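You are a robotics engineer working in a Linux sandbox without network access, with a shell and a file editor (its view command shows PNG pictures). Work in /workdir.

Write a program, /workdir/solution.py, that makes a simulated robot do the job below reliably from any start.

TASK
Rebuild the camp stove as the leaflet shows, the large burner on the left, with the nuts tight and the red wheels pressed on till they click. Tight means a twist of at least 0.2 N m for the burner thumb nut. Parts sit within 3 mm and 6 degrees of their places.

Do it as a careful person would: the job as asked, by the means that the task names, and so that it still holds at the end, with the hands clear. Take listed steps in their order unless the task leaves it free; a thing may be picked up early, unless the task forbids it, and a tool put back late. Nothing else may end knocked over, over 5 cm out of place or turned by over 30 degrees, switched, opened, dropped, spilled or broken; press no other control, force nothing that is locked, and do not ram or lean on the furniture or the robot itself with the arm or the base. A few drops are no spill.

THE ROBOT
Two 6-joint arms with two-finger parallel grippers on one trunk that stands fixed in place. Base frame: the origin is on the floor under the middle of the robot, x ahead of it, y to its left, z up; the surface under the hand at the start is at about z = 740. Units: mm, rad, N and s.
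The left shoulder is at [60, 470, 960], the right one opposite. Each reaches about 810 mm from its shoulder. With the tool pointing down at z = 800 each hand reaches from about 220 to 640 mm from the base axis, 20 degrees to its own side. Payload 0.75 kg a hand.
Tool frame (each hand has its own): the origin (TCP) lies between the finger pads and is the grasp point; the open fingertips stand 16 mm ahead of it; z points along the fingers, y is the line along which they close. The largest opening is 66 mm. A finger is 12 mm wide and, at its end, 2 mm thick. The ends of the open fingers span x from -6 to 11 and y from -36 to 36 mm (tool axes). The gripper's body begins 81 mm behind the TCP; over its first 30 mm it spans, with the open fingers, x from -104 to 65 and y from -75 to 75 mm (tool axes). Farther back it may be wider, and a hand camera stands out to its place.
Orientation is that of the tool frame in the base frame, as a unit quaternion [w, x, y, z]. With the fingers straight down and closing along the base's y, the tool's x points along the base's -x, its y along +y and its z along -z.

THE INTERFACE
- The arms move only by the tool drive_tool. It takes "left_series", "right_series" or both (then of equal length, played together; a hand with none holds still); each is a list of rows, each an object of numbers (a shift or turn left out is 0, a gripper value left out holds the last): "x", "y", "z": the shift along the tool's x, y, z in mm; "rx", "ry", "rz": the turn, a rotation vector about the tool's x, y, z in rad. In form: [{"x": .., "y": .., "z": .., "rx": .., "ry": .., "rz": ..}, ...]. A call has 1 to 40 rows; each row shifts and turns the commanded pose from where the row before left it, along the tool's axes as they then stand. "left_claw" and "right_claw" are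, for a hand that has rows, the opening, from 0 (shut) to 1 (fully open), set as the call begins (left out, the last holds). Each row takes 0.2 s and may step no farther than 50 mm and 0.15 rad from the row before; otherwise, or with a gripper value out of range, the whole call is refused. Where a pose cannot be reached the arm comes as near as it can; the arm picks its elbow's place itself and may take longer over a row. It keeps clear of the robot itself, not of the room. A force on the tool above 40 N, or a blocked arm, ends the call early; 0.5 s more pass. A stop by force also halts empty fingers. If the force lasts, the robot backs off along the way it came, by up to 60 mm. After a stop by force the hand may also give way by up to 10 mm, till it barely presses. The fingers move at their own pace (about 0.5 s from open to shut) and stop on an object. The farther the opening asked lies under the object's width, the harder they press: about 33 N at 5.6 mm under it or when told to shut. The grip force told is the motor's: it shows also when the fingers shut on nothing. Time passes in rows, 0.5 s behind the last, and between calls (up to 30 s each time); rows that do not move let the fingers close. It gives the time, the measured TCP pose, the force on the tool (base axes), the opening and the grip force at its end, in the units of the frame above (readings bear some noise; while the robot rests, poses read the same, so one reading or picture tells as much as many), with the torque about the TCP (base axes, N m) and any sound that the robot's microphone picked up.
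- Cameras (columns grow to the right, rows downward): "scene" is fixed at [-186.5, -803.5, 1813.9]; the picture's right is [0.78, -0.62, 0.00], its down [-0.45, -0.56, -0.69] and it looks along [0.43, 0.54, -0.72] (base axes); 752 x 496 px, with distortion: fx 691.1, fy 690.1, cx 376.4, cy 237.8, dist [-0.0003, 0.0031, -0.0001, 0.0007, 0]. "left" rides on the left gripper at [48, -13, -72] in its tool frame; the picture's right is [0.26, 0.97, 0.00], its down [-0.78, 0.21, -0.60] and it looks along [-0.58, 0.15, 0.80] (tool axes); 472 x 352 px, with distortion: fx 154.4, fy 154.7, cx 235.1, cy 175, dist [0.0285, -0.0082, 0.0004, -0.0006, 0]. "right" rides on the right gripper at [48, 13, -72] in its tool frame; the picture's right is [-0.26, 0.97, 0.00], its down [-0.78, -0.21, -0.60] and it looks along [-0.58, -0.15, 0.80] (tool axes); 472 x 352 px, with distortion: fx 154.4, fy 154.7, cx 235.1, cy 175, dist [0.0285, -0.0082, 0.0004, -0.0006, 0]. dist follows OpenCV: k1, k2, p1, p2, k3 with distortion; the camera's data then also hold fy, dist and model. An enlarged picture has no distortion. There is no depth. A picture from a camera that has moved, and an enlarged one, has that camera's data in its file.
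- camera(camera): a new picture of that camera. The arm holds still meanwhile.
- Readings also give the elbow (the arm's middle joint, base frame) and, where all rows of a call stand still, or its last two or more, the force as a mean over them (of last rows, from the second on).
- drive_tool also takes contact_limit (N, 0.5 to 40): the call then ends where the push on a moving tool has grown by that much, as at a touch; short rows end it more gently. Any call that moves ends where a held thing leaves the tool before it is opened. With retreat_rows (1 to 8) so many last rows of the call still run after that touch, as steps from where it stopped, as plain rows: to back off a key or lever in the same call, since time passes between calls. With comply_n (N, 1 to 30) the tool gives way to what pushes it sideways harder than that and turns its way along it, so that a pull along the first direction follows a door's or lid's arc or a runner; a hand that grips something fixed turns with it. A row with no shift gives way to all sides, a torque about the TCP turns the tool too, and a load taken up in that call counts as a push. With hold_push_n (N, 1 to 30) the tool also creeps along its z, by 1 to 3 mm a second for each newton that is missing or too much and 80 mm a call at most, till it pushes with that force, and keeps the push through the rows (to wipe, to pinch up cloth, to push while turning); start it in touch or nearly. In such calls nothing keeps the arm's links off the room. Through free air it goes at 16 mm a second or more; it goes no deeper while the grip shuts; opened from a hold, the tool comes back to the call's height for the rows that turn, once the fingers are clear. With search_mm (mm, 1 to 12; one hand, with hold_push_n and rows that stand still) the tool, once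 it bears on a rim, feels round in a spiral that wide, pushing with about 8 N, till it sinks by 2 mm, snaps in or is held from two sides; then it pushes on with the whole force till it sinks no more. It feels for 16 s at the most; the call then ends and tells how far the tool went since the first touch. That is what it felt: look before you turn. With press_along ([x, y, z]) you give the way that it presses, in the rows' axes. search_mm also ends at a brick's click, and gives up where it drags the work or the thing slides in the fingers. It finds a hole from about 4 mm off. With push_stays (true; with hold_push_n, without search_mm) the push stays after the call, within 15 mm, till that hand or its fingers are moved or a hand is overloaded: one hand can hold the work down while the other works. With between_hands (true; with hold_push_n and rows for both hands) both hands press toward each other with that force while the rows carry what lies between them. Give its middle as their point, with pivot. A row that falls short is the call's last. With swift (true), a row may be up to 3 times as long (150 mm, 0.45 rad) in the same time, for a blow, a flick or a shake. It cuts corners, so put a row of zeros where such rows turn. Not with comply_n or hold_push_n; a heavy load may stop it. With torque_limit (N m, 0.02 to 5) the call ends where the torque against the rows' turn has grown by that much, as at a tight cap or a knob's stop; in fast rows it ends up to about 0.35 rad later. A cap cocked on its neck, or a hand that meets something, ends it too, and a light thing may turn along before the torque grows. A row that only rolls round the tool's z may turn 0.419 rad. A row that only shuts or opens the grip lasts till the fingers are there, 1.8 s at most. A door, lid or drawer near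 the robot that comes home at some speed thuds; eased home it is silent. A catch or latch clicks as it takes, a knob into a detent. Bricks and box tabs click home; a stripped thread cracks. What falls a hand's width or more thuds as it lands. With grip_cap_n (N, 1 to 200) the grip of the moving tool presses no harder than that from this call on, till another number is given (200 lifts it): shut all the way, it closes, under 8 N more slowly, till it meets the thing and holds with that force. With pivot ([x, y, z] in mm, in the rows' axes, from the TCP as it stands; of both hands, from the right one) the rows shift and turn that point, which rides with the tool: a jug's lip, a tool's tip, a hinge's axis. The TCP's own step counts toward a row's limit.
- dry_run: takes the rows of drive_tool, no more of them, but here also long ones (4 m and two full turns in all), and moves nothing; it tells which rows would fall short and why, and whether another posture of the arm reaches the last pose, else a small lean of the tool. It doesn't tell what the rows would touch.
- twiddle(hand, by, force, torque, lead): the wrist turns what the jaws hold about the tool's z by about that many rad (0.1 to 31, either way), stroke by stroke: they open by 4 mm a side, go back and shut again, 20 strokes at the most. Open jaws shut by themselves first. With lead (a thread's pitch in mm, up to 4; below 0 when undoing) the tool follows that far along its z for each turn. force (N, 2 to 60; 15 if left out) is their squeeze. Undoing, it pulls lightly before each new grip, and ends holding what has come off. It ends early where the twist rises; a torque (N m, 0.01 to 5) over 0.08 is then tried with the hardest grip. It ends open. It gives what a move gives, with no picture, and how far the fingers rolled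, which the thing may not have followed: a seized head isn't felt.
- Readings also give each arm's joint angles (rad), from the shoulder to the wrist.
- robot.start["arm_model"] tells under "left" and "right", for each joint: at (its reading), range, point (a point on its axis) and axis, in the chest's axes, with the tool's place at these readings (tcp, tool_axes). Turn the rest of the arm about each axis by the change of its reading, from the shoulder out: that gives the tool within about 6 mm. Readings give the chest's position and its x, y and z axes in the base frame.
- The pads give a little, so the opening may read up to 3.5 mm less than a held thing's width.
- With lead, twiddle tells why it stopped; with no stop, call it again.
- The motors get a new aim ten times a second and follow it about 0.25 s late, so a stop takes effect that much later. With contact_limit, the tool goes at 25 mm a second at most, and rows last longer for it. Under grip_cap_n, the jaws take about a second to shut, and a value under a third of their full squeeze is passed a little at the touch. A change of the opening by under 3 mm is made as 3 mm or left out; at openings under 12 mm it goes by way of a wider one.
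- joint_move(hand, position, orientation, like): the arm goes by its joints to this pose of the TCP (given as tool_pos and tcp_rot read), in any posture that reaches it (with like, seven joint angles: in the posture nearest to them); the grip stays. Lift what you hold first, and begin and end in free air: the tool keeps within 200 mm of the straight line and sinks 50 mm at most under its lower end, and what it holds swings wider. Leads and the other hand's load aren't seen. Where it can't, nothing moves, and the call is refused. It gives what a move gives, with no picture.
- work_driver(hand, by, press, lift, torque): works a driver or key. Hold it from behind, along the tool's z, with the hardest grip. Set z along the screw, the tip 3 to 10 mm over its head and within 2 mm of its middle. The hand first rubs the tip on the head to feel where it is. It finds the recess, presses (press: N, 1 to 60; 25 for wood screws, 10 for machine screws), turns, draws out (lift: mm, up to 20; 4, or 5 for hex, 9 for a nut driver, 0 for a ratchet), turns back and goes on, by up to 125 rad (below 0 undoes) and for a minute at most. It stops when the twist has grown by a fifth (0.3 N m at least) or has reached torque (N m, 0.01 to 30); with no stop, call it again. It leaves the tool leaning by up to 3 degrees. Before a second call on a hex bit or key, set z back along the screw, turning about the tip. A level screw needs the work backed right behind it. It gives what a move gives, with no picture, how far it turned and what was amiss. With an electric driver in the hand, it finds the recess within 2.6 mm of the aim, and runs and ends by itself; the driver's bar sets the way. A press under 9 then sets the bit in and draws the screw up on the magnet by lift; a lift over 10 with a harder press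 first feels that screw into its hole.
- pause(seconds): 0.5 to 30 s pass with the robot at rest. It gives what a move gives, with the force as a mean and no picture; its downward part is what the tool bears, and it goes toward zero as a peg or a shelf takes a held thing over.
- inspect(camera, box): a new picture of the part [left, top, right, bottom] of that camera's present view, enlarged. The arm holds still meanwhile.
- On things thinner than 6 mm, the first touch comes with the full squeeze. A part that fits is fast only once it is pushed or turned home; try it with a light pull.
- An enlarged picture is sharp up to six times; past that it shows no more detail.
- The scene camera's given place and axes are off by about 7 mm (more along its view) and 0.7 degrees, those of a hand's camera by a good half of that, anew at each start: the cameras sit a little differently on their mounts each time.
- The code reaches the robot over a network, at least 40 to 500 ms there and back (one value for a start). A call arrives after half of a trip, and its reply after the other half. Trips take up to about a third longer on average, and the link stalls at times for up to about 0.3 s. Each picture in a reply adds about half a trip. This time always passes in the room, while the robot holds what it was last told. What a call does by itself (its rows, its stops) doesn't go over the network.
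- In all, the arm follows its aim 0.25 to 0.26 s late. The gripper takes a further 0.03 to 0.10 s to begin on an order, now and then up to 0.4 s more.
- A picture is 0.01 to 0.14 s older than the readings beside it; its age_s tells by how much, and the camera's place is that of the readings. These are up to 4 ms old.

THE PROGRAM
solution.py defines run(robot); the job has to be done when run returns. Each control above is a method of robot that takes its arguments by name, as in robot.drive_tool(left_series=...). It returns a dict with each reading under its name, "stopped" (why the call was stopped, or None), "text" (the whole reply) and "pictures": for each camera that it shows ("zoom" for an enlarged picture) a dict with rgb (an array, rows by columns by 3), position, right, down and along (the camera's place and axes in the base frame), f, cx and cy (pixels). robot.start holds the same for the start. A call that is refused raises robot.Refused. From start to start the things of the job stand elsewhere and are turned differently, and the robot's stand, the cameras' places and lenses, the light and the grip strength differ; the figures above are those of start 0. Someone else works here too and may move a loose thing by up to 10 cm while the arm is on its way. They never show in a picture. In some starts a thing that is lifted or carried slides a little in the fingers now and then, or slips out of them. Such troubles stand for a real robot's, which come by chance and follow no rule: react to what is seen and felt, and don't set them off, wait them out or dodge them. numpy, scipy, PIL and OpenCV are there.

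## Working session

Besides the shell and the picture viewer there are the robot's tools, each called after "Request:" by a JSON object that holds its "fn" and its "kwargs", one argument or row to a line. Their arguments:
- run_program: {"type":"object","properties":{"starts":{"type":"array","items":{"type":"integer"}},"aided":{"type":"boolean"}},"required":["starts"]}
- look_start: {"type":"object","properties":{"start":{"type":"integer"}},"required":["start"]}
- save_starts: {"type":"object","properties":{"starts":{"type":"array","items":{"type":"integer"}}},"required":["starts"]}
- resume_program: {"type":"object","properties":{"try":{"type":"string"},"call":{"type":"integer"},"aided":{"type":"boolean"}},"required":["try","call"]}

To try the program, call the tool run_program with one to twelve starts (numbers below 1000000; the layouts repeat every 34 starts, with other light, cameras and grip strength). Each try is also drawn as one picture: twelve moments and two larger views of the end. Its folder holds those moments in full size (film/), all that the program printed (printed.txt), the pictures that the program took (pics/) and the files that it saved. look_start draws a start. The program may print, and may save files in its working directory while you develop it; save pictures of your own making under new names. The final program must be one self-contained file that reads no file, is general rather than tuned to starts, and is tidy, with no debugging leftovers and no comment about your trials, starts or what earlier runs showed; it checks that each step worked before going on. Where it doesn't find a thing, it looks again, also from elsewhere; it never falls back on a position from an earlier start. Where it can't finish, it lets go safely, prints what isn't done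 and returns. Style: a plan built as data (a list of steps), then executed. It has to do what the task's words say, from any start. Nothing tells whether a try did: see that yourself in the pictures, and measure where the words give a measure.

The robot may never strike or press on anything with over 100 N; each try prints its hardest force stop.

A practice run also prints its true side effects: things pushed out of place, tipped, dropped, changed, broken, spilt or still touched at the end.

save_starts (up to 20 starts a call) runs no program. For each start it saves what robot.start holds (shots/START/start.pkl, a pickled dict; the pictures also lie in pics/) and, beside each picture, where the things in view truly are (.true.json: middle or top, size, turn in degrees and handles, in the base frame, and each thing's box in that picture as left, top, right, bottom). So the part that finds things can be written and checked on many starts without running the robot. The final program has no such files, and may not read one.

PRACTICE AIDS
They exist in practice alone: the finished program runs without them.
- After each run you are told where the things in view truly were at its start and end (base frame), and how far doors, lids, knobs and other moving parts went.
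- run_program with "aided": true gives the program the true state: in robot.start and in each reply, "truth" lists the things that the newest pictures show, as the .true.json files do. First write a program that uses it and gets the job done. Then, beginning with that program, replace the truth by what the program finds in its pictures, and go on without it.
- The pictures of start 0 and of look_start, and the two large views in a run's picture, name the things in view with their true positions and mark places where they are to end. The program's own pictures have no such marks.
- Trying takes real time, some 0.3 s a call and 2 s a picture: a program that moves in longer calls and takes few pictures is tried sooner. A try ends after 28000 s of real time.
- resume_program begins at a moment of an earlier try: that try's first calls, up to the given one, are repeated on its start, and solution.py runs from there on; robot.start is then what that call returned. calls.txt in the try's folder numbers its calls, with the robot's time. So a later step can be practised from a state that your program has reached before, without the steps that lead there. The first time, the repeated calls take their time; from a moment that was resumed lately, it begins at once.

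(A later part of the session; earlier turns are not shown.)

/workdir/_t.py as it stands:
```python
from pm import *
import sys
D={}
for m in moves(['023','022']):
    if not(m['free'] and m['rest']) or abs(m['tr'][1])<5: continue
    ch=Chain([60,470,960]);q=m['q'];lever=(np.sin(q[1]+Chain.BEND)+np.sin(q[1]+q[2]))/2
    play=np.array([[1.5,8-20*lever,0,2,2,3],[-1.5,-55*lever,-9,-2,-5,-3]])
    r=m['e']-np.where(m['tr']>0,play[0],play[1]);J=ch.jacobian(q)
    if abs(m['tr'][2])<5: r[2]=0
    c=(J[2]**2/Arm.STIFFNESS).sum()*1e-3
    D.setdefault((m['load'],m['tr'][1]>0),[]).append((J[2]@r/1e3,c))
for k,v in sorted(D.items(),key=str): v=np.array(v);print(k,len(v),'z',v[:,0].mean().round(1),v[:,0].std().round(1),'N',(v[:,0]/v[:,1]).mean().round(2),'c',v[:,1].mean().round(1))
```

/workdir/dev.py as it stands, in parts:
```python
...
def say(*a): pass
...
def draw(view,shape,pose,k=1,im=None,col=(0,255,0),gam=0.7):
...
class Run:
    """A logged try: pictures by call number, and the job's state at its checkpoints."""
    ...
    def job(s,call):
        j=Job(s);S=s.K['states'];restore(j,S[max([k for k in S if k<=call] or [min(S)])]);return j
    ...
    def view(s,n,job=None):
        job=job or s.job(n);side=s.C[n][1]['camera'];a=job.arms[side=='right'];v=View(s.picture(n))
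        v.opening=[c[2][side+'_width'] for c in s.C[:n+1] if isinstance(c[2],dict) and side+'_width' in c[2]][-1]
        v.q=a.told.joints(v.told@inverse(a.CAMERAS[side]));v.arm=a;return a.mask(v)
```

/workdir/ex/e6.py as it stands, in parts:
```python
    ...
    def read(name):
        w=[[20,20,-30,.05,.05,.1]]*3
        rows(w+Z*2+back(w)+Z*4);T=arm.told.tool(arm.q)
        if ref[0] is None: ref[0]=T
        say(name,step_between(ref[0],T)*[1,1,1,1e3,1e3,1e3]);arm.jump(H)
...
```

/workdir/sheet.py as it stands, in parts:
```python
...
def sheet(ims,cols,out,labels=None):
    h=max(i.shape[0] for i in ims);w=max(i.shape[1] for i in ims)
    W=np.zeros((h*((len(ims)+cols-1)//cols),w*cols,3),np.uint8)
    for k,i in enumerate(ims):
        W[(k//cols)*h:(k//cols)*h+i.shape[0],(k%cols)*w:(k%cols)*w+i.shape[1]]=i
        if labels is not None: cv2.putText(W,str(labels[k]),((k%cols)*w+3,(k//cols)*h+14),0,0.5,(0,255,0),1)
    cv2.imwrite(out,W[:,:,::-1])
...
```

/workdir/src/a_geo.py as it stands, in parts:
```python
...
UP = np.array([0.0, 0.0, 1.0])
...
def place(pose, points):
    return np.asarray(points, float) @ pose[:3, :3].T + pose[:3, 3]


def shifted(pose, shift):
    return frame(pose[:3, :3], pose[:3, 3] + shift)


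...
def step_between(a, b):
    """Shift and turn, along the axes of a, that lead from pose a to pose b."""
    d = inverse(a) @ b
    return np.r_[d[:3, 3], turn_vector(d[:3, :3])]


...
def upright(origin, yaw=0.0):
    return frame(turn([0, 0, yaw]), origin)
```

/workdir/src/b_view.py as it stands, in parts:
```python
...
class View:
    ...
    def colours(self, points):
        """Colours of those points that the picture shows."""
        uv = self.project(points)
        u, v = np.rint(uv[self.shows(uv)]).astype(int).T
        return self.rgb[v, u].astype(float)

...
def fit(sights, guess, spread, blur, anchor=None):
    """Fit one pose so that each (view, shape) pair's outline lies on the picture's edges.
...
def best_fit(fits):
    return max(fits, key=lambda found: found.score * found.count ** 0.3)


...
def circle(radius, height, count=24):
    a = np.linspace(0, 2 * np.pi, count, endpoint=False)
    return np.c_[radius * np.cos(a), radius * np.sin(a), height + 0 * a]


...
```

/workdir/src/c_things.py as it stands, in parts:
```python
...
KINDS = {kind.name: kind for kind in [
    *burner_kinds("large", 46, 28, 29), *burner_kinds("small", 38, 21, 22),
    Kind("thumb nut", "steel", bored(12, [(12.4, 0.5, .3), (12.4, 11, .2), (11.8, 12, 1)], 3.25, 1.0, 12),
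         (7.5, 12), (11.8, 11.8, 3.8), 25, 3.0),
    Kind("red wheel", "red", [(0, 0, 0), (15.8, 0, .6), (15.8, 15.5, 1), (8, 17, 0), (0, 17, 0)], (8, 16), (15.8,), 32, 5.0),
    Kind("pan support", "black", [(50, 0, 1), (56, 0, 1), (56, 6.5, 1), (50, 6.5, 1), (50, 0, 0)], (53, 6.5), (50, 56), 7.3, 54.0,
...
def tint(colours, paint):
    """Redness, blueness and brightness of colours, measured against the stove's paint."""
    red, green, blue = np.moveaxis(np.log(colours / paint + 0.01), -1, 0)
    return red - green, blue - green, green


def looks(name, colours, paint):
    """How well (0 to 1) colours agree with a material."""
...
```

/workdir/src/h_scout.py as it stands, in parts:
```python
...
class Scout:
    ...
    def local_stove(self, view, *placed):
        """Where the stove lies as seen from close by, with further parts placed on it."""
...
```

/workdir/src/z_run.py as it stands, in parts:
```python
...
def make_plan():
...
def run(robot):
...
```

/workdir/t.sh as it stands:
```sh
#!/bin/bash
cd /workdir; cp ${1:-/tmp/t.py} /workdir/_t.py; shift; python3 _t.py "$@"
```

```bash
cd /workdir; cat src/g_bench.py
```

```text
# ---------------------------------------------------------------- the workbench and how to grasp things on it

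@functools.lru_cache(None)
def hand_points(side, opening):
    """Points on the skin of the fingers, the hand and its camera, in the tool's frame."""
    sections = np.array([(15.3, -0.5, 9.3, 0, 2), (-20, -13, 20, 3, 18), (-44, -23, 27, 5, 31), (-80, -27, 26, 7, 42)])
    points = []
    for z in (15.3, 10, 3, -5, -14, -24, -34, -44, -56, -68, -80):
        x0, x1, y0, y1 = (np.interp(-z, -sections[:, 0], sections[:, k]) for k in range(1, 5))
        points += [(x, sign * (opening / 2 + y), z) for sign in (-1, 1)
                   for x in np.linspace(x0, x1, 3 if z > 0 else 5) for y in np.linspace(y0, y1, 2 if z > -10 else 3)]
    boxes = [((-34, 34), (-75, 75), (-81, -111)), ((-104, -34), (-30, 30), (-81, -130)),
             ((-40, 40), (-40, 40), (-150, -230))]
    for xs, ys, zs in boxes:
        points += [(x, y, z) for x in np.linspace(*xs, 5) for y in np.linspace(*ys, 9 if ys[1] > 50 else 4) for z in zs]
    camera = [(x, y, z) for x in (-8, 0, 8) for y in (-8, 8) for z in (0, -16)]
    return np.vstack([points, place(Arm.CAMERAS[side], camera)])


class Grasp:
    """A way to hold a part: the heading of the hand and its lean, in the part's own axes."""

    def __init__(self, kind, heading, lean):
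        self.heading, self.lean, self.cost = heading, lean, 0.0
        self.rotation = aim(heading, lean)
        self.opening = min(kind.grip + 14, Arm.FULL_OPENING)
        along = 4.4 + 2.2 * min(lean / 0.5, 1)
        self.pinch = np.array([along, 0, 15.3])
        self.point = about_z(heading) @ [-30.0 if kind.extras else 0.0, 0, kind.grip_height]
        self.point[2] += (9.3 - along) * np.sin(lean)

    def tool(self, pose):
        """The tool's pose when it holds a part that has this pose."""
        return pose @ frame(self.rotation, self.point - self.rotation @ self.pinch)


class Poke(Grasp):
    """A way to set the shut fingertips on the middle of a part, with the hand rolled clear of what is near."""

    def __init__(self, kind, heading, lean, roll):
        super().__init__(kind, heading, lean)
        self.rotation = self.rotation @ about_z(roll)
        self.opening, self.pinch = 0.0, np.array([4.4 + 4.9 * min(lean / 0.15, 1), 0, 15.3])
        self.point = kind.height * UP


def unspun(pose):
    """The pose of a round part, with no turn about its own axis."""
    return frame(shortest_turn(UP, pose[:3, 2]), pose[:3, 3])


class Bench:
    """What is known of the table: stove, leaflet, loose parts, fitted parts and where the boards lie."""

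    LEANS = (0.0, 0.15, 0.3, 0.42, 0.5, 0.56, 0.62, 0.7, 0.8, 0.9)
    MARGINS = (1.0, 4.0, 8.0, 14.0)

    def __init__(self):
        self.stove = self.leaflet = None
        self.loose, self.fitted, self.table_points = [], [], []
        self.grid = Grid((100, -760), (1000, 760), TABLE + 4, 2.0)
        self.wood, self.seen = (np.zeros(self.grid.points.shape[:2], np.float32) for _ in range(2))

    def missing(self):
        """How many parts of each kind are neither fitted nor known to lie somewhere."""
        counts = {kind: kind.count - sum(part.kind is kind for part in self.loose + self.fitted)
                  for kind in KINDS.values()}
        return {kind: count for kind, count in counts.items() if count > 0}

    def stove_shape(self, placed=()):
        return Shape(STOVE_BODIES, [body for part in [*self.fitted, *placed] for body in part.kind.bodies(part.pose)])

    def mounted(self, skip=None):
        return [Part(part.kind, self.stove @ part.pose) for part in self.fitted if part is not skip]

    def fitted_at(self, seat):
        return next((part for part in self.fitted if part.pose is seat), None)

    def screen(self, view, parts=()):
        """A copy of the view in which the stove, the leaflet and the given parts are blanked out."""
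        view = view.without(self.mounted() + list(parts))
        view.cover(place(self.stove, STOVE_HULL))
        if self.leaflet is not None:
            view.cover(place(self.leaflet, LEAFLET_CORNERS))
        return view

    def note_ground(self, view):
        """Note where the view shows a wooden board and where the bare table."""
        view = self.screen(view, self.loose)
        colours, valid = self.grid.lay(view, view.rgb.astype(np.float32))
        weight = valid * (300 / np.linalg.norm(self.grid.points - view.pose[:3, 3], axis=2)) ** 4
        self.wood += weight * looks("wood", colours, view.paint)
        self.seen += weight

    def ground(self):
        wood = cv2.blur(self.wood, (3, 3)) > 0.5 * cv2.blur(self.seen, (3, 3))
        return np.where(wood, BOARD, TABLE).astype(np.float32)

    def painted(self, solids):
        """A map of how high these convex solids stand."""
        tops = np.zeros_like(self.wood)
        for solid in sorted(solids, key=lambda solid: solid[:, 2].max()):
            corners = np.rint(16 * (solid[:, 1::-1] - self.grid.low[::-1]) / self.grid.pitch).astype(np.int32)
            cv2.fillConvexPoly(tops, cv2.convexHull(corners), float(solid[:, 2].max()), shift=4)
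        return tops

    def heights(self, skip=None):
        """A map of how high things stand, apart from the ground and from the part to skip."""
        solids = []
        if self.stove is not None:
            solids += [place(self.stove, STOVE_RIM), place(self.stove, GAS_INLET)]
            solids += [place(self.stove, circle(radius, top) + [x, y, 0]) for x in BURNER_X.values()
                       for radius, top, y in ((49, 5.4, 0), (9, POST_TOP, 0), (3, STUD_TOP, 0), (9, 4, SPINDLE_Y),
                                              (3, SPINDLE_TOP, SPINDLE_Y))]
        if self.leaflet is not None:
            solids += [place(self.leaflet, [(x, y, 1.732 * (front + 3)) for x in (front, 300) for y in (-212, 212)])
                       for front in range(0, 150, 3)]
        for part in self.mounted(skip) + [part for part in self.loose if part is not skip]:
            solids += [place(part.pose, solid) for solid in part.kind.solids]
        return self.painted(solids)

    def widened(self, tops, margin):
        size = 2 * int(margin / self.grid.pitch) + 1
        return cv2.dilate(tops, cv2.getStructuringElement(cv2.MORPH_ELLIPSE, (size, size)))

    def route(self, arm, goal):
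        """Poses that take the hand, and what it holds, over everything on the table to the goal."""
        points = hand_points(arm.side, Arm.FULL_OPENING)
        if arm.load:
            points = np.vstack([points, place(arm.load.pose, arm.load.kind.hull()), arm.load.middle])
        tops = np.maximum(self.widened(self.heights(), 20), BOARD + 66) + 12
        start, end = arm.q, arm.chain.joints(goal)
        count = int(np.ceil(max(length((end - start) * [14, 12, 9, 7, 7, 7]), 1)))
        way = [arm.chain.tool(q) for q in np.linspace(start, end, count + 1)]
        for _ in range(2):
            skins = [place(pose, points) for pose in way]
            lifts = np.array([max((tops[self.grid.cells(skin)] - skin[:, 2]).max(), 0) for skin in skins])
            apart = np.abs(np.arange(count + 1)[:, None] - np.arange(count + 1))
            lifts = np.maximum((lifts - 25 * np.maximum(apart - 1, 0)).max(1), 0)
            way = [arm.drawn_in(shifted(pose, lift * UP), -0.03) for pose, lift in zip(way, lifts)]
            if any(pose is None for pose in way):
                raise Trouble(f"no way for the {arm.side} arm")
        return straight(arm.pose, way[0], 25) + way[1:] + straight(way[-1], goal, 20)

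    def judge(self, skip=None):
        """A function that gives the cost of the hand standing at a pose: infinite where it would hit something."""
        tops = self.heights(skip)
        maps, ground = [self.widened(tops, margin) for margin in self.MARGINS], self.widened(self.ground(), 3)

        def cost(tool, points):
            tips = points[:, 2] > 15
            slack = np.where(points[:, 2] < -60, 1.0, 0.5)
            points = place(tool, points)
            cells = self.grid.cells(points)
            hits = [(points[:, 2] < top[cells] + slack * margin).any() for top, margin in zip(maps, self.MARGINS)]
            sunk = max((ground[cells] - points[:, 2])[tips].max() - 1.5, 0)
            return np.inf if hits[0] else np.dot(hits[1:], [6, 1.5, 0.4]) + 0.3 * sunk ** 2

        return cost

    @staticmethod
    def strain(arm, tool, rise):
        """The cost of a pose for the arm's joints: infinite where it cannot stand there and rise from there."""
        q = np.array([arm.chain.joints(shifted(tool, height * UP)) for height in (-2, rise)])
        room = np.minimum(q - Chain.LOW, Chain.HIGH - q).min(0)
        if room.min() < 0:
            return np.inf
        return 4 * (np.maximum(1 - room / [.2, .15, .35, .6, .3, .5], 0) ** 2).sum() + 0.15 * q[0, 5] ** 2

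    def best_grasp(self, arm, kind, pose, lean, cost, rise=65.0):
        """The best grasp with one lean on a part at this pose, if there is any."""
        best = None
        for heading in np.arange(0, 2 * np.pi, np.pi / 2 if kind.extras else np.pi / 30):
            grasp = Grasp(kind, heading, lean)
            tool = grasp.tool(pose)
            grasp.cost = self.strain(arm, tool, rise) + 20 * tool[2, 1] ** 2 + lean ** 2
            if grasp.cost < (best.cost if best else np.inf):
                grasp.cost += cost(tool, hand_points(arm.side, grasp.opening))
            if grasp.cost < (best.cost if best else np.inf):
                best = grasp
        return best

    def grasps(self, arms, kind, pose, cost):
        """The best grasp for each arm and lean that has one."""
        found = {(arm, lean): self.best_grasp(arm, kind, pose, lean, cost) for arm in arms for lean in self.LEANS
                 if length((pose[:3, 3] - arm.shoulder)[:2]) < 680 + 215 * np.sin(lean)}
        return {key: grasp for key, grasp in found.items() if grasp}

    def resting_places(self, part):
        """Poses on level, free spots of the table or the stove where a part can be set down for a while."""
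        radius, tops = part.kind.radius + 7, self.heights(part)
        surface = np.maximum(self.ground(), tops)
        level = self.widened(surface, radius) + self.widened(-surface, radius) < 1
        known = self.painted([np.array(self.table_points)]) > 0
        free = level & known & ((tops == 0) & (self.seen > 0) | (np.abs(tops - STOVE_TOP) < 1))
        return [upright([*self.grid.points[row, column, :2], surface[row, column]])
                for row, column in 5 * np.argwhere(free[::5, ::5])]

    def transfer(self, arms, parts, seat):
        """How to bring one of the parts to the seat, or a stage nearer to it: (part, arm, grasp, goal)."""
        options = []
        for part in parts:
            cost = self.judge(part)
            picks, puts = (self.grasps(arms, part.kind, pose, cost) for pose in (part.pose, seat))
            direct = [(picks[key].cost + puts[key].cost, part, key[0], picks[key], seat) for key in picks if key in puts]
            options += direct
            if picks and puts and min([option[0] for option in options], default=np.inf) > 12:
                options += self.relays(part, picks, puts, cost)
            if not part.kind.extras and min([grasp.cost for grasp in picks.values()], default=np.inf) > 10:
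                options += self.drags(arms, part, cost)
        if not options:
            raise Trouble(f"no hand can bring the {parts[0].kind.name} to its place")
        say('   transfer cost', min(option[0] for option in options))  #dev
        return min(options, key=lambda option: option[0])[1:]

    def relays(self, part, picks, puts, cost):
        """Ways to set a part down where it can be taken anew, by the same hand or the other."""
        picks, puts = (dict(sorted(found.items(), key=lambda item: item[1].cost)[:4]) for found in (picks, puts))
        shoulders = [next(iter(found))[0].shoulder for found in (picks, puts)]
        strained = lambda pose: sum((length((pose[:3, 3] - shoulder)[:2]) - 500) ** 2 for shoulder in shoulders)
        options, tried = [], []
        for spot in sorted(self.resting_places(part), key=strained):
            if len(tried) < 25 and all(length(spot[:3, 3] - other) > 25 for other in tried):
                tried.append(spot[:3, 3])
                for yaw in np.arange(6) * np.pi / 12 if part.kind.extras else [0.0]:
                    rest, legs = upright(spot[:3, 3], yaw), []
                    for found in (picks, puts):
                        there = {key: self.best_grasp(key[0], part.kind, rest, key[1], cost) for key in found}
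                        legs.append([(found[key].cost + grasp.cost, key) for key, grasp in there.items() if grasp])
                    if all(legs):
                        (first, key), (second, _) = (min(leg, key=lambda entry: entry[0]) for leg in legs)
                        options.append((first + second + 5, part, key[0], picks[key], rest))
        return options

    def toil(self, arm, grasp, pose, cost, rise=65.0):
        """The cost of one grasp on a part at this pose."""
        tool = grasp.tool(pose)
        strain = self.strain(arm, tool, rise) + grasp.lean ** 2
        return strain + cost(tool, hand_points(arm.side, grasp.opening)) if strain < np.inf else strain

    def pokes(self, arm, kind, pose, cost):
        """The best few ways to set the fingertips on a part."""
        heading = arm.heading_to(pose[:3, 3]) - yaw_of(pose)
        pokes = [Poke(kind, heading + turned, lean, roll) for lean in np.arange(0, 0.91, 0.05)
                 for turned in np.arange(-6, 7) * 0.1 for roll in np.arange(-4, 5) * 0.22]
        for poke in pokes:
            poke.cost = self.toil(arm, poke, pose, cost)
        return sorted((poke for poke in pokes if poke.cost < np.inf), key=lambda poke: poke.cost)[:10]

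    def drags(self, arms, part, cost):
        """Ways to drag a part that is hard to grasp to a spot where it is easier."""
        arm = min(arms, key=lambda arm: length(part.middle - arm.shoulder))
        start = upright(part.pose[:3, 3])
        pokes = self.pokes(arm, part.kind, shifted(start, -4 * UP), cost)
        blocked = self.widened(np.maximum(self.heights(part), self.ground()), part.kind.radius) > start[2, 3] + 4
        options, tried = [], []
        for spot in self.resting_places(part):
            way = spot[:3, 3] - start[:3, 3]
            if length(way) < 110 and abs(way[2]) < 4 and all(length(way - other) > 18 for other in tried):
                stages = [shifted(start, share * way * [1, 1, 0]) for share in np.linspace(0, 1, 5)]
                if any(blocked[self.grid.cells(stage[:3, 3])] for stage in stages[1:]):
                    continue
                tried.append(way)
                toil = [max(self.toil(arm, poke, shifted(stage, -4 * UP), cost) for stage in stages) for poke in pokes]
                picks = self.grasps([arm], part.kind, spot, cost) if min(toil, default=np.inf) < np.inf else {}
                if picks:
                    total = 0.5 * min(toil) + 2 * min(grasp.cost for grasp in picks.values()) + length(way) / 40 + 6
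                    options.append((total, part, arm, pokes[np.argmin(toil)], stages[-1]))
        return options

    def sweep(self, arms, part, step):
        """The arm and the grasps, step (rad) apart, of the best clockwise stroke round a fitted part."""
        kind, pose, cost, options = part.kind, self.stove @ part.pose, self.judge(part), []
        for arm in arms:
            for lean in self.LEANS:
                headings = arm.heading_to(pose[:3, 3]) - yaw_of(pose) - np.arange(-1.5, 1.51, step)
                grasps = [Grasp(kind, heading, lean) for heading in headings]
                toil = np.array([self.toil(arm, grasp, pose, cost, 30) for grasp in grasps])
                for limit in (2, 5, 10, 20):
                    ends = np.flatnonzero(np.diff(np.r_[0, toil < limit, 0])).reshape(-1, 2)
                    options += [(toil[a:b].max() + 8 / ((b - a - 1) * step), arm, grasps[a:b])
                                for a, b in ends if (b - a) * step > 0.5]
        if not options:
            raise Trouble(f"no hand can turn the {kind.name}")
        return min(options, key=lambda option: option[0])[1:]
```

```bash
cd /workdir; cat src/h_scout.py src/z_run.py; cat sheet.py tr.py
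```

```text
# ---------------------------------------------------------------- getting to know the table

class Scout:
    """Moves the arms through free air, and finds the stove, the leaflet and the parts."""

    # Looks at the stove: aim along the stove, distance, turn of the hand, lean of the hand, opening.
    STOVE_LOOKS = [(0, 300, 0, .2, 66), (0, 270, .9, .1, 46), (0, 270, -.9, .1, 23), (-80, 230, 0, .6, 35),
                   (80, 230, .5, .55, 56), (0, 380, -.5, .5, 0), (0, 220, 0, 0, 0)]
    # Looks at the table: the left camera's place and the hand's lean; the right arm mirrors them.
    SURVEYS = [[(330, 140, 1160, 0), (430, 140, 1120, .32), (430, 440, 1130, .32), (330, 440, 1160, 0)],
               [(250, 250, 1080, -.1), (400, 30, 1040, .1), (520, 150, 1060, .35), (560, 440, 1060, .35),
                (400, 580, 1060, .1), (250, 520, 1080, -.1)]]
    SURVEY_BOXES = [[45, 2, 245, 151], [227, 2, 427, 151]]
    FINGER_BOX = [140, 100, 330, 242]

    def __init__(self, robot):
        self.robot, self.bench = robot, Bench()
        self.arms = [Arm(robot, side, robot.start) for side in ("left", "right")]

    @staticmethod
    def home(arm):
        return frame(aim(0, 0), [300, np.sign(arm.shoulder[1]) * 480, 1020])

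    def park(self, arm):
        if length(step_between(arm.pose, self.home(arm))[:3]) > 40:
            arm.follow(self.bench.route(arm, self.home(arm)), rest=0)

    def travel(self, arm, goal, **options):
        """Take one hand to the goal, with the other out of the way."""
        for other in self.arms:
            if other is not arm:
                self.park(other)
        arm.follow(self.bench.route(arm, goal), **options)

    def vantage(self, arm, point, distance, turned=0.0, lean=0.1):
        """A pose from which the hand's camera sees a point, clear of the fingers."""
        poses = []
        for more in np.arange(0, 0.91 - lean, 0.1):
            rotation = aim(arm.heading_to(point) + turned, lean + more)
            pose = frame(rotation, point - rotation @ (arm.mount[:3, 3] + distance * unit([-0.25, 0, 0.97])))
            poses.append(shifted(pose, max(900 - pose[2, 3], 0) * UP))
        return next((pose for pose in poses if arm.chain.room(pose) > 0.08), arm.drawn_in(poses[0], 0.08))

    def survey_pose(self, arm, x, y, z, lean):
        side = np.sign(arm.shoulder[1])
        rotation = aim(-0.26 * side, lean)
        return arm.drawn_in(frame(rotation, [x, side * y, z] - rotation @ [48, 0, -72]), 0.03)

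    def overviews(self):
        """Views of the whole table: from the fixed camera first, then from the hands."""
        yield View(self.robot.camera(camera="scene")["pictures"]["scene"]), 0.015
        for arm in self.arms:
            for look in self.SURVEYS[0][:2]:
                self.travel(arm, self.survey_pose(arm, *look), opening=0)
                yield arm.look(), 0.06

    def prepare(self):
        """Find the stove, calibrate both arms by it and find the parts."""
        self.bench = Bench()
        self.arms = [Arm(self.robot, arm.side, self.robot.pause(seconds=0.5)) for arm in self.arms]
        for arm in self.arms:
            arm.jump(self.home(arm))
        self.find_stove()
        for arm in self.arms:
            self.calibrate(arm)
        self.survey(calibrating=True)

    def find_stove(self):
        """Find the stove and the leaflet. The stove, set level at its known height, anchors all that follows."""
        shape, best = Shape(STOVE_BODIES), Fit(None)
        places = np.mgrid[330:700:12, -290:291:12].reshape(2, -1).T
        groups = [[upright([x, y, STOVE_TOP], yaw) for x, y in places] for yaw in np.arange(48) * np.pi / 24]
        for view, sway in self.overviews():
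            found = best_fit([fit([(view, shape)], guess, [10, 10, 10, sway, sway, .1], 7)
                              for guess in likeliest(view, shape, groups, 8, 8)])
            say('stove', found.score, found.count, found.pose[:3, 3], yaw_of(found.pose))  #dev
            if found.score > best.score:
                best, best_view = found, view
            if best.score > 0.45:
                break
        if best.score < 0.34:
            raise Trouble("the stove is not to be seen")
        eye, middle = best_view.pose[:3, 3], best.pose[:3, 3]
        self.bench.stove = upright(eye + (middle - eye) * (STOVE_TOP - eye[2]) / (middle[2] - eye[2]), yaw_of(best.pose))
        best_view.pose = self.bench.stove @ inverse(best.pose) @ best_view.pose
        self.find_leaflet(best_view)

    def find_leaflet(self, view):
        places = np.mgrid[550:900:12, -350:351:12].reshape(2, -1).T
        groups = [[upright([x, y, TABLE], yaw) for x, y in places] for yaw in np.arange(-8, 9) * 0.05]
        found = best_fit([fit([(view, LEAFLET_SHAPE)], guess, [15, 15, 5, .02, .02, .1], 8)
                          for guess in likeliest(view, LEAFLET_SHAPE, groups, 8, 4)])
        say('leaflet', found.score, found.count, found.pose[:3, 3], yaw_of(found.pose))  #dev
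        if found.score > 0.6 and found.count > 50:
            self.bench.leaflet = upright([*found.pose[:2, 3], TABLE], yaw_of(found.pose))

    def sight_stove(self, arm, view, sway):
        """Improve an arm's calibration by a view of the stove, which may be off by sway (rad)."""
        stove, shape = self.bench.stove, self.bench.stove_shape()
        if len(trace(view, outline_in(view, shape, stove), stove)[0]) < 250:
            return
        steps = np.arange(-sway, sway + 0.01, 0.025)
        guesses = [view.pose @ frame(turn([a, b, c])) @ inverse(view.pose) @ stove
                   for a in steps for b in steps for c in steps[::2]]
        found = best_fit([fit([(view, shape)], guess, [15, 15, 15, .08, .08, .08], 7)
                          for guess in likeliest(view, shape, [guesses], 7, 5 if sway > 0.05 else 2)])
        if found.score > 0.45:
            arm.add_sighting(view, found, stove)
            misfits = arm.calibrate()
            say('  sighting', arm.side, found.score, found.count, step_between(stove, found.pose)[:3], misfits)  #dev
            arm.paints += list(view.colours(place(found.pose, STOVE_PAINT)))
        else: say('  no sighting', found.score, found.count)  #dev

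    def calibrate(self, arm):
        """Learn where the fingers and the camera truly are from views of the fingers and of the stove."""
        for attempt in range(3):
            stove_views, finger_views = [], []
            for along, distance, turned, lean, opening in self.STOVE_LOOKS:
                pose = self.vantage(arm, place(self.bench.stove, [along, 0, 0]), distance, turned + 0.2 * attempt, lean)
                if pose is None:
                    continue
                self.travel(arm, pose, opening=opening)
                stove_views.append(arm.look(place(self.bench.stove, 1.15 * STOVE_RIM)))
                if opening:
                    finger_views.append(arm.look(box=self.FINGER_BOX))
            fingers_found = arm.find_fingers(finger_views)
            for view in stove_views:
                self.sight_stove(arm, arm.mask(view), [0.15, 0.1, 0.1, 0.05][min(len(arm.sightings), 3)])
            if fingers_found and len(arm.sightings) >= 4:
                return
        raise Trouble(f"the {arm.side} camera could not be calibrated")

    def nearest_arm(self, point):
        return min(self.arms, key=lambda arm: length(point - arm.shoulder))

    def views_of(self, point, radius):
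        """Views of the surroundings of a point, each from another side."""
        arm = self.nearest_arm(point)
        for distance, turned, lean in ((1.8, 0, 0.15), (2.0, 0.8, 0.35), (2.0, -0.8, 0.35)):
            pose = self.vantage(arm, point, max(distance * radius, 190), turned, lean)
            if pose is not None:
                self.travel(arm, pose, opening=0)
                yield arm.look(point + circle(radius, 0))

    def local_stove(self, view, *placed):
        """Where the stove lies as seen from close by, with further parts placed on it."""
        bench = self.bench
        sight = [(view, bench.stove_shape(placed))]
        near, wide = (fit(sight, bench.stove, [2.5, 2.5, 1.5, .006, .006, .008], blur) for blur in (1.2, 3))
        found = wide if wide.score > 1.05 * near.score else near
        say('  local stove', found.score, found.count, step_between(bench.stove, found.pose) * [1, 1, 1, 57, 57, 57])  #dev
        if found.score < 0.45:
            raise Trouble("the stove is not where it was")
        if length(step_between(bench.stove, found.pose)[:2]) > 2:
            bench.stove = upright([*found.pose[:2, 3], STOVE_TOP], yaw_of(found.pose))
        return found.pose

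    def refind_stove(self):
        """Make sure of the stove's place, in case it has been pushed."""
        stove, shape = self.bench.stove, self.bench.stove_shape()
        shifts = np.mgrid[-120:121:10, -120:121:10].reshape(2, -1).T
        groups = [[stove @ upright([x, y, 0], yaw) for x, y in shifts] for yaw in np.arange(-8, 9) * 0.08]
        for view in self.views_of(stove[:3, 3], 210):
            found = best_fit([fit([(view, shape)], guess, [10, 10, 2, .006, .006, .1], 7)
                              for guess in [stove, *likeliest(view, shape, groups, 7, 4)]])
            say('  refound stove', found.score, found.count, step_between(stove, found.pose) * [1, 1, 1, 57, 57, 57])  #dev
            if found.score > 0.5:
                self.bench.stove = upright([*found.pose[:2, 3], STOVE_TOP], yaw_of(found.pose))
                return
        raise Trouble("the stove is not to be seen")

    def spot_parts(self, views, low, high):
        """Add the missing parts that the views show on the table between two corners, or on the stove."""
        bench, known = self.bench, len(self.bench.loose)
        bench.loose += find_parts([bench.screen(view) for view in views], bench.missing(),
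                                  Grid(low, high, TABLE + 12, 1.5), bench.loose)
        if bench.missing():
            rim = place(bench.stove, STOVE_RIM)
            burners = [Part(KINDS["thumb nut"], bench.stove @ upright([x, 0, 0])) for x in BURNER_X.values()]
            found = find_parts([view.without(bench.mounted()) for view in views], bench.missing(),
                               Grid(rim.min(0), rim.max(0), STOVE_TOP + 10, 1.5), bench.loose + burners)
            bench.loose += [part for part in found if part.score > 0.45]
        for part in bench.loose[known:]: say('  part', part.kind.name, part.middle, np.degrees(angle_between(UP, part.pose[:3, 2])), part.score)  #dev

    def survey(self, calibrating=False):
        """Look the whole table over for the loose parts; look again from elsewhere if some are missing."""
        bench, views = self.bench, []
        for looks in self.SURVEYS:
            for arm in sorted(self.arms, key=lambda arm: abs(arm.pose[1, 3])):
                taken = []
                for look in looks:
                    self.travel(arm, self.survey_pose(arm, *look), opening=0)
                    taken += [arm.look(box=box) for box in self.SURVEY_BOXES]
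                for view in taken if calibrating else ():
                    self.sight_stove(arm, arm.mask(view), 0.025)
                    if bench.leaflet is None:
                        self.find_leaflet(view)
                views += [arm.mask(view) for view in taken]
            bench.loose = []
            self.spot_parts(views, (180, -700), (860, 700))
            if not bench.missing() and all(part.score > 0.33 for part in bench.loose):
                break
        if calibrating:
            bench.table_points = [part.middle for part in bench.loose] + list(place(bench.stove, STOVE_RIM))
            if bench.leaflet is not None:
                bench.table_points += list(place(bench.leaflet, LEAFLET_CORNERS[:2]))
            for view in views:
                bench.note_ground(view)

    def search(self, point):
        """Look for the missing parts: round a point first, then everywhere."""
        bench, views, known = self.bench, [], list(self.bench.loose)
        for view in self.views_of(point, 150):
            views.append(view)
            bench.loose = list(known)
            self.spot_parts(views, point - 200, point + 200)
            if not bench.missing() and all(part.score > 0.45 for part in bench.loose[len(known):]):
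                return
        self.survey()


# ---------------------------------------------------------------- the plan

Step = collections.namedtuple("Step", "text action arguments")

# The layers of a burner as the leaflet orders them, with the height of each one's seat.
LAYERS = [("dish", 5.4), ("ribbed ring", 17.4), ("plain ring", 25.4), ("ribbed ring", 33.4), ("plate", 41.4)]
NUT_SEAT, WHEEL_SEAT, SUPPORT_ENTRY = 49.4, 4.0, 62.0


def make_plan():
    burners = BURNER_X.items()
    plan = [Step("find the stove and its parts", "prepare", ())]
    plan += [Step(f"fit the {size} {layer} as layer {number}", "stack",
                  (KINDS[f"{size} {layer}"], upright([x, 0, height]), STUD_TOP - height))
             for number, (layer, height) in enumerate(LAYERS, 1) for size, x in burners]
    plan += [Step(f"screw the thumb nut tight on the {size} burner", "tighten",
                  (KINDS["thumb nut"], upright([x, 0, NUT_SEAT]), STUD_TOP - NUT_SEAT)) for size, x in burners]
    plan += [Step(f"set a pan support round the {size} burner", "stack",
                  (KINDS["pan support"], upright([x, 0, 0], np.pi / 4), SUPPORT_ENTRY)) for size, x in burners]
    plan += [Step(f"press a red wheel on for the {size} burner", "press_on",
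                  (KINDS["red wheel"], upright([x, SPINDLE_Y, WHEEL_SEAT]), SPINDLE_TOP - WHEEL_SEAT))
             for size, x in burners]
    return plan


def run(robot):
    job, plan = Job(robot), make_plan()
    plan = plan[resumed(job):]  #dev
    while plan and job.attempt(plan[0]):
        plan.pop(0)
        checkpoint(job, len(make_plan()) - len(plan))  #dev
    job.withdraw()
    for step in plan:
        print("not done:", step.text)
    if not plan:
        print("The stove is rebuilt.")
import pickle,cv2,numpy as np
def sheet(ims,cols,out,labels=None):
    h=max(i.shape[0] for i in ims);w=max(i.shape[1] for i in ims)
    W=np.zeros((h*((len(ims)+cols-1)//cols),w*cols,3),np.uint8)
    for k,i in enumerate(ims):
        W[(k//cols)*h:(k//cols)*h+i.shape[0],(k%cols)*w:(k%cols)*w+i.shape[1]]=i
        if labels is not None: cv2.putText(W,str(labels[k]),((k%cols)*w+3,(k//cols)*h+14),0,0.5,(0,255,0),1)
    cv2.imwrite(out,W[:,:,::-1])
def pics(run): return [l for l in pickle.load(open(f'/workdir/runs/{run}/log.pkl','rb')) if l[0]=='pic']
import json,numpy as np
def truth(s):
    T={}
    for c in ['scene','left','right']:
        for t in json.load(open(f'/workdir/shots/{s}/pics/000_{c}.true.json'))['things']:
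            T[(t['name'],tuple(t['centre']))]=t
    return list(T.values())
```

```bash
cd /workdir; ls runs | tail -15; grep -n -B12 -A6 "TROUBLE" runs/024_start0/say.txt | head -120
```

```text
023_start10
023_start11
023_start3
024_start0
024_start1
024_start10
024_start11
024_start12
024_start13
024_start2
024_start4
024_start5
024_start6
024_start7
024_start8
199-[294 587s]   down [-0.61  0.42  0.53] [2.8 0.1 3.7]
200-[295 588s]   gripped 23.50 25 [-1.17  0.45 -0.04]
201-[299 596s]   in hand 0.78 0.77 142 [ 1.16  0.1  -0.21  0.   -0.54 -0.  ] 23.50
202-[300 596s]   local stove 0.88 230 [ 0.04  0.43  0.07  0.14 -0.01  0.04]
203-[302 600s]   down [-0.04  1.25  0.68] [-3.9  3.7  6.5]
204-[303 600s]   in hand 0.78 0.78 141 [ 1.6   0.03  0.04  0.03 -0.45  0.  ] 23.20
205-[303 600s]   arrived [1.17 0.21 6.21]
206-[307 606s]   local stove 0.84 226 [-0.02  0.55  0.67  0.04 -0.07  0.03]
207-[307 606s]   on seat thumb nut 0.36 [ 0.13  0.11  5.78  0.54 -0.18 -0.12]
208-[307 606s] tighten left 0.00 51
209-[309 610s]   local stove 0.83 226 [ 0.03 -0.34  0.32  0.07  0.06  0.12]
210-[309 610s]   on seat thumb nut 0.13 [-0.34 -0.15  5.97 -0.74  1.69  0.08]
211:[309 610s] TROUBLE the thumb nut is not on its stud
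212-[316 622s]   refound stove 0.83 1107 [-0.01 -0.05  0.01 -0.13 -0.01  0.  ]
213-[318 626s]   local stove 0.84 445 [ 0.01  0.26  0.17  0.1  -0.19  0.02]
214-[318 626s]   on seat thumb nut 0.79 [ 0.4   0.06  6.09  0.43 -1.14  0.03]
215-[318 626s] tighten left 0.00 51
216-[320 631s]   local stove 0.81 225 [-0.01  0.02  0.01  0.09  0.11  0.13]
217-[320 631s]   on seat thumb nut 0.13 [-0.38 -0.26  6.06 -1.15  1.74  0.06]
218:[320 631s] TROUBLE the thumb nut is not on its stud
219-[327 643s]   refound stove 0.83 1109 [ 0.03  0.33 -0.11 -0.12  0.02  0.01]
220-[329 647s]   local stove 0.83 443 [ 0.19  0.02  0.26  0.1  -0.19  0.  ]
221-[329 647s]   on seat thumb nut 0.80 [ 0.42  0.06  6.03  0.3  -1.05  0.01]
222-[329 647s] tighten left 0.00 51
223-[331 653s]   local stove 0.83 226 [-0.01 -0.43  0.35  0.04  0.06  0.1 ]
224-[331 653s]   on seat thumb nut 0.13 [-0.62  0.28  5.08  0.57  1.84 -0.11]
225:[331 653s] TROUBLE the thumb nut is not on its stud
226-[338 665s]   refound stove 0.83 1108 [-0.06 -0.2  -0.1  -0.1  -0.02 -0.01]
227-[340 668s]   local stove 0.84 453 [ 0.2   0.16  0.14  0.1  -0.17  0.04]
228-[340 668s]   on seat thumb nut 0.80 [ 0.62  0.24  5.59  0.32 -1.46  0.04]
229-[340 668s] tighten left 0.00 51
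230-[342 674s]   local stove 0.83 226 [ 0.04 -0.2   0.2   0.06  0.07  0.1 ]
231-[342 674s]   on seat thumb nut 0.13 [-0.26 -0.18  6.12 -0.65  1.63  0.05]
232:[342 674s] TROUBLE the thumb nut is not on its stud
233-[349 687s]   refound stove 0.83 1115 [-0.01 -0.18 -0.02 -0.13  0.03 -0.03]
234-[351 690s]   local stove 0.84 451 [ 0.07  0.4   0.25  0.11 -0.16  0.06]
235-[351 690s]   on seat thumb nut 0.78 [ 0.08 -0.16  6.67  0.35 -0.37 -0.09]
236-[351 690s] tighten left 0.00 51
237-[353 696s]   local stove 0.82 225 [0.19 0.17 0.28 0.06 0.08 0.13]
238-[353 696s]   on seat thumb nut 0.13 [-0.36 -0.2   6.16 -0.71  1.98  0.08]
239:[353 696s] TROUBLE the thumb nut is not on its stud
240-[360 708s]   refound stove 0.83 1109 [ 0.04  0.12 -0.23 -0.13 -0.03  0.03]
241-[362 712s]   local stove 0.83 467 [ 0.03  0.28 -0.1   0.11 -0.16  0.02]
242-[362 712s]   on seat thumb nut 0.80 [ 0.48  0.25  5.78  0.62 -1.29  0.05]
243-[362 712s] tighten left 0.00 51
244-[364 718s]   local stove 0.83 230 [-0.08  0.08  0.18  0.02  0.09  0.13]
245-[364 718s]   on seat thumb nut 0.13 [-0.27 -0.27  6.12 -0.85  1.61 -0.02]
246:[364 718s] TROUBLE the thumb nut is not on its stud
```

```bash
cd /workdir; grep -n "on seat thumb" runs/024_start{1,2}/say.txt | head -12; cat > /tmp/t.py <<'E'
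from dev import *
ims=[];lab=[]
for name,calls in (('024_start0',[307,309,318]),):
    R=Run(name)
    for n in calls:
        j=R.job(n);v=R.view(n,j);k=KINDS['thumb nut']
        pose=j.local_stove(v)@upright([-80,0,55.4])
        im=draw(v,k.shape,pose,1);ims.append(im);lab.append(n)
        c=v.colours(place(pose,circle(*k.face)))
        print(n,v.paint,c.mean(0),np.array(tint(c,v.paint)).mean(1),looks('steel',c,v.paint).mean())
sheet(ims,3,'pics/a.png',lab)
E
./t.sh
```

```text
runs/024_start1/say.txt:259:[411 780s]   on seat thumb nut 0.65 [-0.28  0.36  6.    0.35  1.21 -0.01]
runs/024_start1/say.txt:262:[413 785s]   on seat thumb nut 0.31 [ 0.36 -0.33  5.41 -0.73 -1.15  0.05]
runs/024_start1/say.txt:270:[433 832s]   on seat thumb nut 0.14 [-0.03 -0.21  4.69 -0.34  0.5   0.  ]
runs/024_start1/say.txt:274:[442 849s]   on seat thumb nut 0.68 [ 0.25  0.43  5.63 -0.52 -0.31 -0.14]
runs/024_start1/say.txt:277:[444 854s]   on seat thumb nut 0.33 [-0.05 -0.38  4.73 -1.22  0.46  0.  ]
runs/024_start1/say.txt:285:[463 899s]   on seat thumb nut 0.14 [ 0.   -0.02  3.9  -0.08  0.   -0.  ]
runs/024_start1/say.txt:289:[472 916s]   on seat thumb nut 0.69 [ 0.08  0.46  4.61 -0.21  0.04  0.  ]
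runs/024_start1/say.txt:292:[474 922s]   on seat thumb nut 0.31 [-0.23  0.42  4.83 -0.15  0.51  0.01]
runs/024_start1/say.txt:300:[493 966s]   on seat thumb nut 0.14 [ 0.06 -0.43  2.63 -0.75  0.27 -0.  ]
runs/024_start1/say.txt:304:[502 983s]   on seat thumb nut 0.68 [ 0.29  0.64  4.12  0.11 -0.24 -0.06]
runs/024_start1/say.txt:307:[504 989s]   on seat thumb nut 0.14 [-0.12 -0.19  3.19 -0.96  0.64  0.  ]
runs/024_start1/say.txt:311:[513 1006s]   on seat thumb nut 0.69 [ 0.02  0.36  3.63 -0.29 -0.   -0.23]
307 [184. 161. 126.] [58.17 49.   38.54] [ 0.04  0.   -1.17] 0.3274058270006025
309 [184. 161. 126.] [36.92 30.21 22.08] [ 0.06 -0.07 -1.62] 0.0
318 [184. 161. 126.] [154.25 139.33 125.21] [-0.03  0.14 -0.14] 1.0
```

View /workdir/pics/a.png

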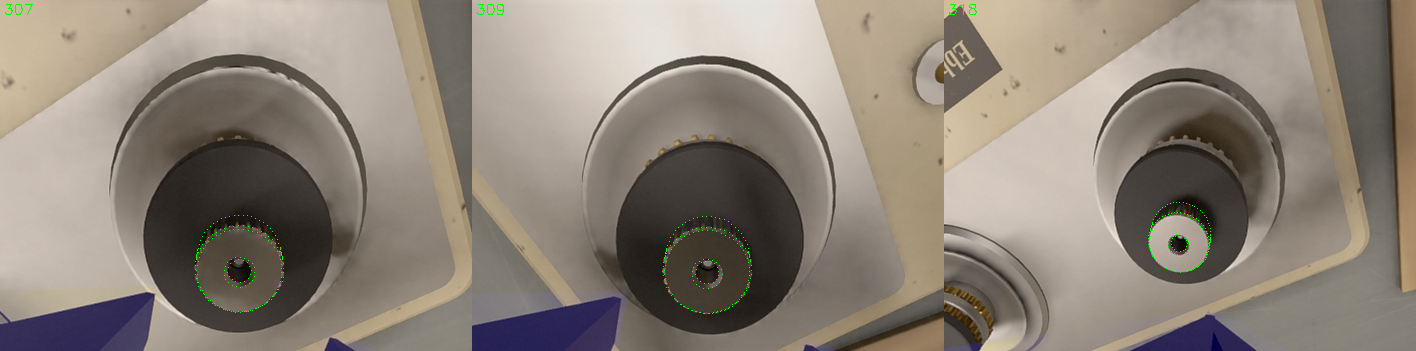

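```bash
cd /workdir; for s in 0 1 2 4 5 6 7 8 10 11 12 13; do echo "== $s"; grep -E "TROUBLE|HEARD|JUMP" runs/024_start$s/say.txt | cut -c1-170 | uniq -f2 -c; done; echo; cat runs/024*/say.txt | grep "close look" | awk '{print}' | sed 's/.*close look //' | awk '{n=""; for(i=1;i<=NF;i++){ if($i ~ /^[0-9]\.[0-9]+$/){print n, $i; break} n=n"_"$i}}' | sort | awk '{a[$1]=a[$1]" "$2} END{for(k in a) print k, a[k]}' | cut -c1-200
```

```text
== 0
      6 [309 610s] TROUBLE the thumb nut is not on its stud
== 1
      1 [141 278s] TROUBLE the large ribbed ring has slipped
      1 [194 374s] TROUBLE the small ribbed ring is not on its seat
      1 [245 464s] TROUBLE the large plain ring does not go on
      6 [433 832s] TROUBLE the thumb nut is not on its stud
== 2
      1 [161 351s] TROUBLE the small ribbed ring has slipped
      1 [336 735s] TROUBLE the thumb nut is not on its seat
      5 [347 757s] TROUBLE the thumb nut is not on its stud
== 4
      1 [114 234s] TROUBLE the small dish is not on its seat
      1 [244 499s] TROUBLE the right arm stopped: stopped in row 4 (right hand): the held thing left the tool; the commanded pose is now the measured one
      6 [764 1504s] TROUBLE no hand can bring the pan support to its place
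== 5
      1 [132 299s] TROUBLE the large ribbed ring has slipped
      1 [238 545s] TROUBLE the fingers did not get down to the large ribbed ring
      1 [249 580s] TROUBLE the large ribbed ring is not where it was
      1 [679 1526s] TROUBLE the fingers missed the thumb nut
      2 [829 1848s]   HEARD snap
== 6
      1 [152 292s] TROUBLE no way for the right arm
      2 [802 1494s]   HEARD snap
== 7
      2 [688 1401s]   HEARD snap
== 8
      2 [768 1367s]   HEARD snap
== 10
      1 [781 1496s] TROUBLE the right arm stopped: stopped in row 8 (right hand): the held thing left the tool; the commanded pose is now the measured one
      1 [840 1618s] TROUBLE the right arm stopped: stopped in row 5 (right hand): the held thing left the tool; the commanded pose is now the measured one
      1 [866 1670s] TROUBLE the right arm stopped: stopped in row 4 (right hand): the held thing left the tool; the commanded pose is now the measured one
      2 [1261 2408s]   HEARD snap
== 11
      1 [168 307s] TROUBLE the left arm stopped: stopped in row 1 (left hand): the force on the tool passed its limit at 40 N (the readings are from after the stop); the commande
      1 [650 1197s] TROUBLE the fingers missed the thumb nut
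      2 [809 1458s]   HEARD snap
== 12
      4 [182 371s] TROUBLE out of the right arm's reach
      2 [221 476s] TROUBLE the small plain ring is not where it was
== 13
      1 [166 320s] TROUBLE the fingers missed the large plain ring
      1 [177 348s] TROUBLE the large plain ring is not where it was
      2 [818 1557s]   HEARD snap

_red_wheel  0.56 0.56 0.60 0.62 0.65 0.65 0.67 0.67 0.69 0.72 0.72 0.72 0.73 0.74 0.74 0.74 0.76 0.76 0.76 0.77 0.77 0.78
_small_dish  0.63 0.65 0.67 0.67 0.67 0.68 0.69 0.69 0.70 0.71 0.73 0.74 0.76 0.77
_large_plain_ring  0.02 0.44 0.54 0.57 0.57 0.67 0.68 0.70 0.72 0.72 0.74 0.74 0.75 0.76 0.76 0.76 0.78 0.78
_small_plate  0.66 0.70 0.71 0.71 0.73 0.73 0.74 0.75 0.75 0.77 0.79 0.79
_large_ribbed_ring  0.02 0.51 0.55 0.56 0.59 0.59 0.62 0.63 0.65 0.66 0.66 0.67 0.67 0.68 0.68 0.70 0.70 0.70 0.70 0.70 0.72 0.72 0.73 0.73 0.76 0.77 0.83
_large_dish  0.58 0.69 0.69 0.72 0.73 0.74 0.74 0.75 0.75 0.75 0.76 0.76 0.76
_pan_support  0.62 0.64 0.66 0.68 0.68 0.69 0.69 0.70 0.70 0.71 0.71 0.72 0.72 0.75 0.75 0.76
_thumb_nut  0.47 0.54 0.61 0.62 0.63 0.68 0.68 0.68 0.69 0.70 0.72 0.72 0.74 0.74 0.75 0.75 0.76 0.76 0.78 0.80 0.81 0.81 0.84 0.84
_small_ribbed_ring  0.53 0.53 0.57 0.59 0.61 0.61 0.61 0.63 0.64 0.64 0.64 0.65 0.66 0.67 0.68 0.69 0.70 0.70 0.71 0.71 0.72 0.73 0.73 0.73 0.75 0.76 0.76 0.76 0.76 0.83 0.84
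_large_plate  0.60 0.68 0.71 0.73 0.74 0.75 0.76 0.77 0.77 0.78 0.79 0.79 0.80
_small_plain_ring  0.00 0.18 0.64 0.66 0.66 0.68 0.69 0.70 0.70 0.71 0.71 0.72 0.72 0.72 0.72 0.73 0.74 0.75 0.76
```

```bash
cd /workdir; cat > /tmp/t.py <<'E'
from dev import *
import re,collections
exec(open('src/z_run.py').read().split('def run(')[0])
plan=make_plan()
res=collections.defaultdict(list)
for s in (0,1,2,4,5,6,7,8,10,11,12,13):
    R=Run(f'024_start{s}')
    L=open(R.d+'/say.txt').read().splitlines()
    for a,b in zip(L,L[1:]):
        m=re.match(r'\[(\d+) .*checkpoint (\d+)',b)
        if not m or 'on seat' not in a: continue
        n,i=int(m[1]),int(m[2])
        j=R.job(n);v=R.view(n,j)
        for which,idx in (('present',i-1),('absent',i+1)):
            if idx>=len(plan) or (which=='absent' and idx>12): continue
            k,seat=plan[idx].arguments[:2]
            proud=6 if k.name=='thumb nut' else 0
            goal=j.local_stove(v)@seat
            spread = [3, 3, 3, .03, .03, .08] if k.extras else [1, 1, 3, .03, .03, .03]
            f=best_fit([fit([(v,k.shape)],shifted(goal,z*UP),spread,2) for z in np.arange(0,proud+3.1,3)])
            c=v.colours(place(f.pose,circle(*k.face)))
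            t=np.median(np.array(tint(c,v.paint)),1)
            res[(k.name.replace('large ','').replace('small ',''),which)].append([f.score,looks(k.colour,c,v.paint).mean(),*t,step_between(goal,f.pose)[2]])
for k,v in sorted(res.items()):
    v=np.array(v);print(k,len(v));
    for p in (0,10,50,90,100): print('    ',p,np.percentile(v,p,axis=0))
E
time ./t.sh
```

```text
('dish', 'present') 24
     0 [ 0.44  0.81 -0.04  0.06 -0.86 -0.37]
     10 [ 0.49  0.83 -0.03  0.07 -0.73 -0.24]
     50 [ 0.55  0.94 -0.01  0.08 -0.64 -0.07]
     90 [ 0.64  1.   -0.    0.11 -0.52  0.14]
     100 [ 0.65  1.    0.02  0.13 -0.29  1.15]
('pan support', 'present') 17
     0 [ 0.49  0.76 -0.03  0.07 -1.73 -0.45]
     10 [ 0.5   0.8  -0.03  0.12 -1.67 -0.37]
     50 [ 0.6   0.88 -0.02  0.14 -1.43 -0.04]
     90 [ 0.69  0.94 -0.01  0.16 -1.33  0.42]
     100 [ 0.75  0.95  0.    0.17 -1.21  0.98]
('plain ring', 'absent') 24
     0 [  0.16   0.    -0.02  -1.24  -1.24 -13.27]
     10 [ 0.21  0.    0.17 -0.99 -0.98 -5.91]
     50 [ 0.26  0.23  0.23 -0.83 -0.77  1.09]
     90 [ 0.32  0.41  0.26 -0.47 -0.63  4.28]
     100 [ 0.34  0.64  0.27  0.08 -0.35  6.2 ]
('plain ring', 'present') 23
     0 [ 0.41  0.74 -0.03  0.06 -0.89 -0.84]
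     10 [ 0.51  0.83 -0.02  0.07 -0.73 -0.7 ]
     50 [ 0.59  1.   -0.02  0.09 -0.59 -0.26]
     90 [ 0.69  1.    0.    0.11 -0.48  0.08]
     100 [ 0.71  1.    0.01  0.13 -0.3   0.22]
('plate', 'absent') 22
     0 [  0.15   0.    -0.01  -1.03  -1.24 -13.31]
     10 [  0.2    0.     0.22  -0.97  -0.98 -12.33]
     50 [ 0.31  0.    0.24 -0.85 -0.77 -4.21]
     90 [ 0.36  0.    0.25 -0.8  -0.71  3.55]
     100 [ 0.41  0.09  0.27  0.08 -0.59  4.95]
('plate', 'present') 22
     0 [ 0.58  0.97 -0.05  0.08 -1.8  -1.27]
     10 [ 0.65  0.98 -0.03  0.1  -1.78 -0.98]
     50 [ 0.68  1.   -0.02  0.14 -1.52 -0.53]
     90 [ 0.76  1.    0.    0.16 -1.4  -0.33]
     100 [ 0.77  1.    0.01  0.16 -1.25 -0.21]
('red wheel', 'present') 16
     0 [ 0.7   0.9   0.71 -0.06 -1.94 -2.38]
     10 [ 0.71  1.    0.85 -0.01 -1.72 -2.09]
     50 [ 0.74  1.    0.93  0.01 -1.53 -0.76]
     90 [ 0.77  1.    1.01  0.05 -1.43 -0.14]
     100 [ 0.79  1.    1.04  0.08 -1.42  0.24]
('ribbed ring', 'absent') 47
     0 [  0.11   0.    -0.04   0.01  -0.91 -12.96]
     10 [ 0.13  0.   -0.03  0.06 -0.81 -5.34]
     50 [ 0.27  0.11 -0.02  0.09 -0.57 -0.27]
     90 [ 0.5   0.24  0.01  0.12 -0.43  5.24]
     100 [ 0.57  0.45  0.03  0.13 -0.21 10.19]
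('ribbed ring', 'present') 46
     0 [ 0.31  0.85  0.22 -1.06 -1.13 -2.6 ]
     10 [ 0.36  0.87  0.23 -1.01 -1.02  0.12]
     50 [ 0.47  0.96  0.25 -0.87 -0.8   0.65]
     90 [ 0.6   1.    0.26 -0.82 -0.75  1.19]
     100 [ 0.73  1.    0.26 -0.76 -0.58  2.35]
('thumb nut', 'absent') 22
     0 [ 0.09  0.   -0.05  0.02 -1.93 -3.99]
     10 [ 0.11  0.   -0.04  0.12 -1.58 -1.84]
     50 [ 0.15  0.12 -0.02  0.14 -1.45  3.03]
     90 [ 0.18  0.17 -0.01  0.16 -1.25 10.56]
     100 [ 0.21  0.58  0.02  0.17 -0.67 13.87]
real	0m31.462s
user	0m31.397s
sys	0m0.190s
```

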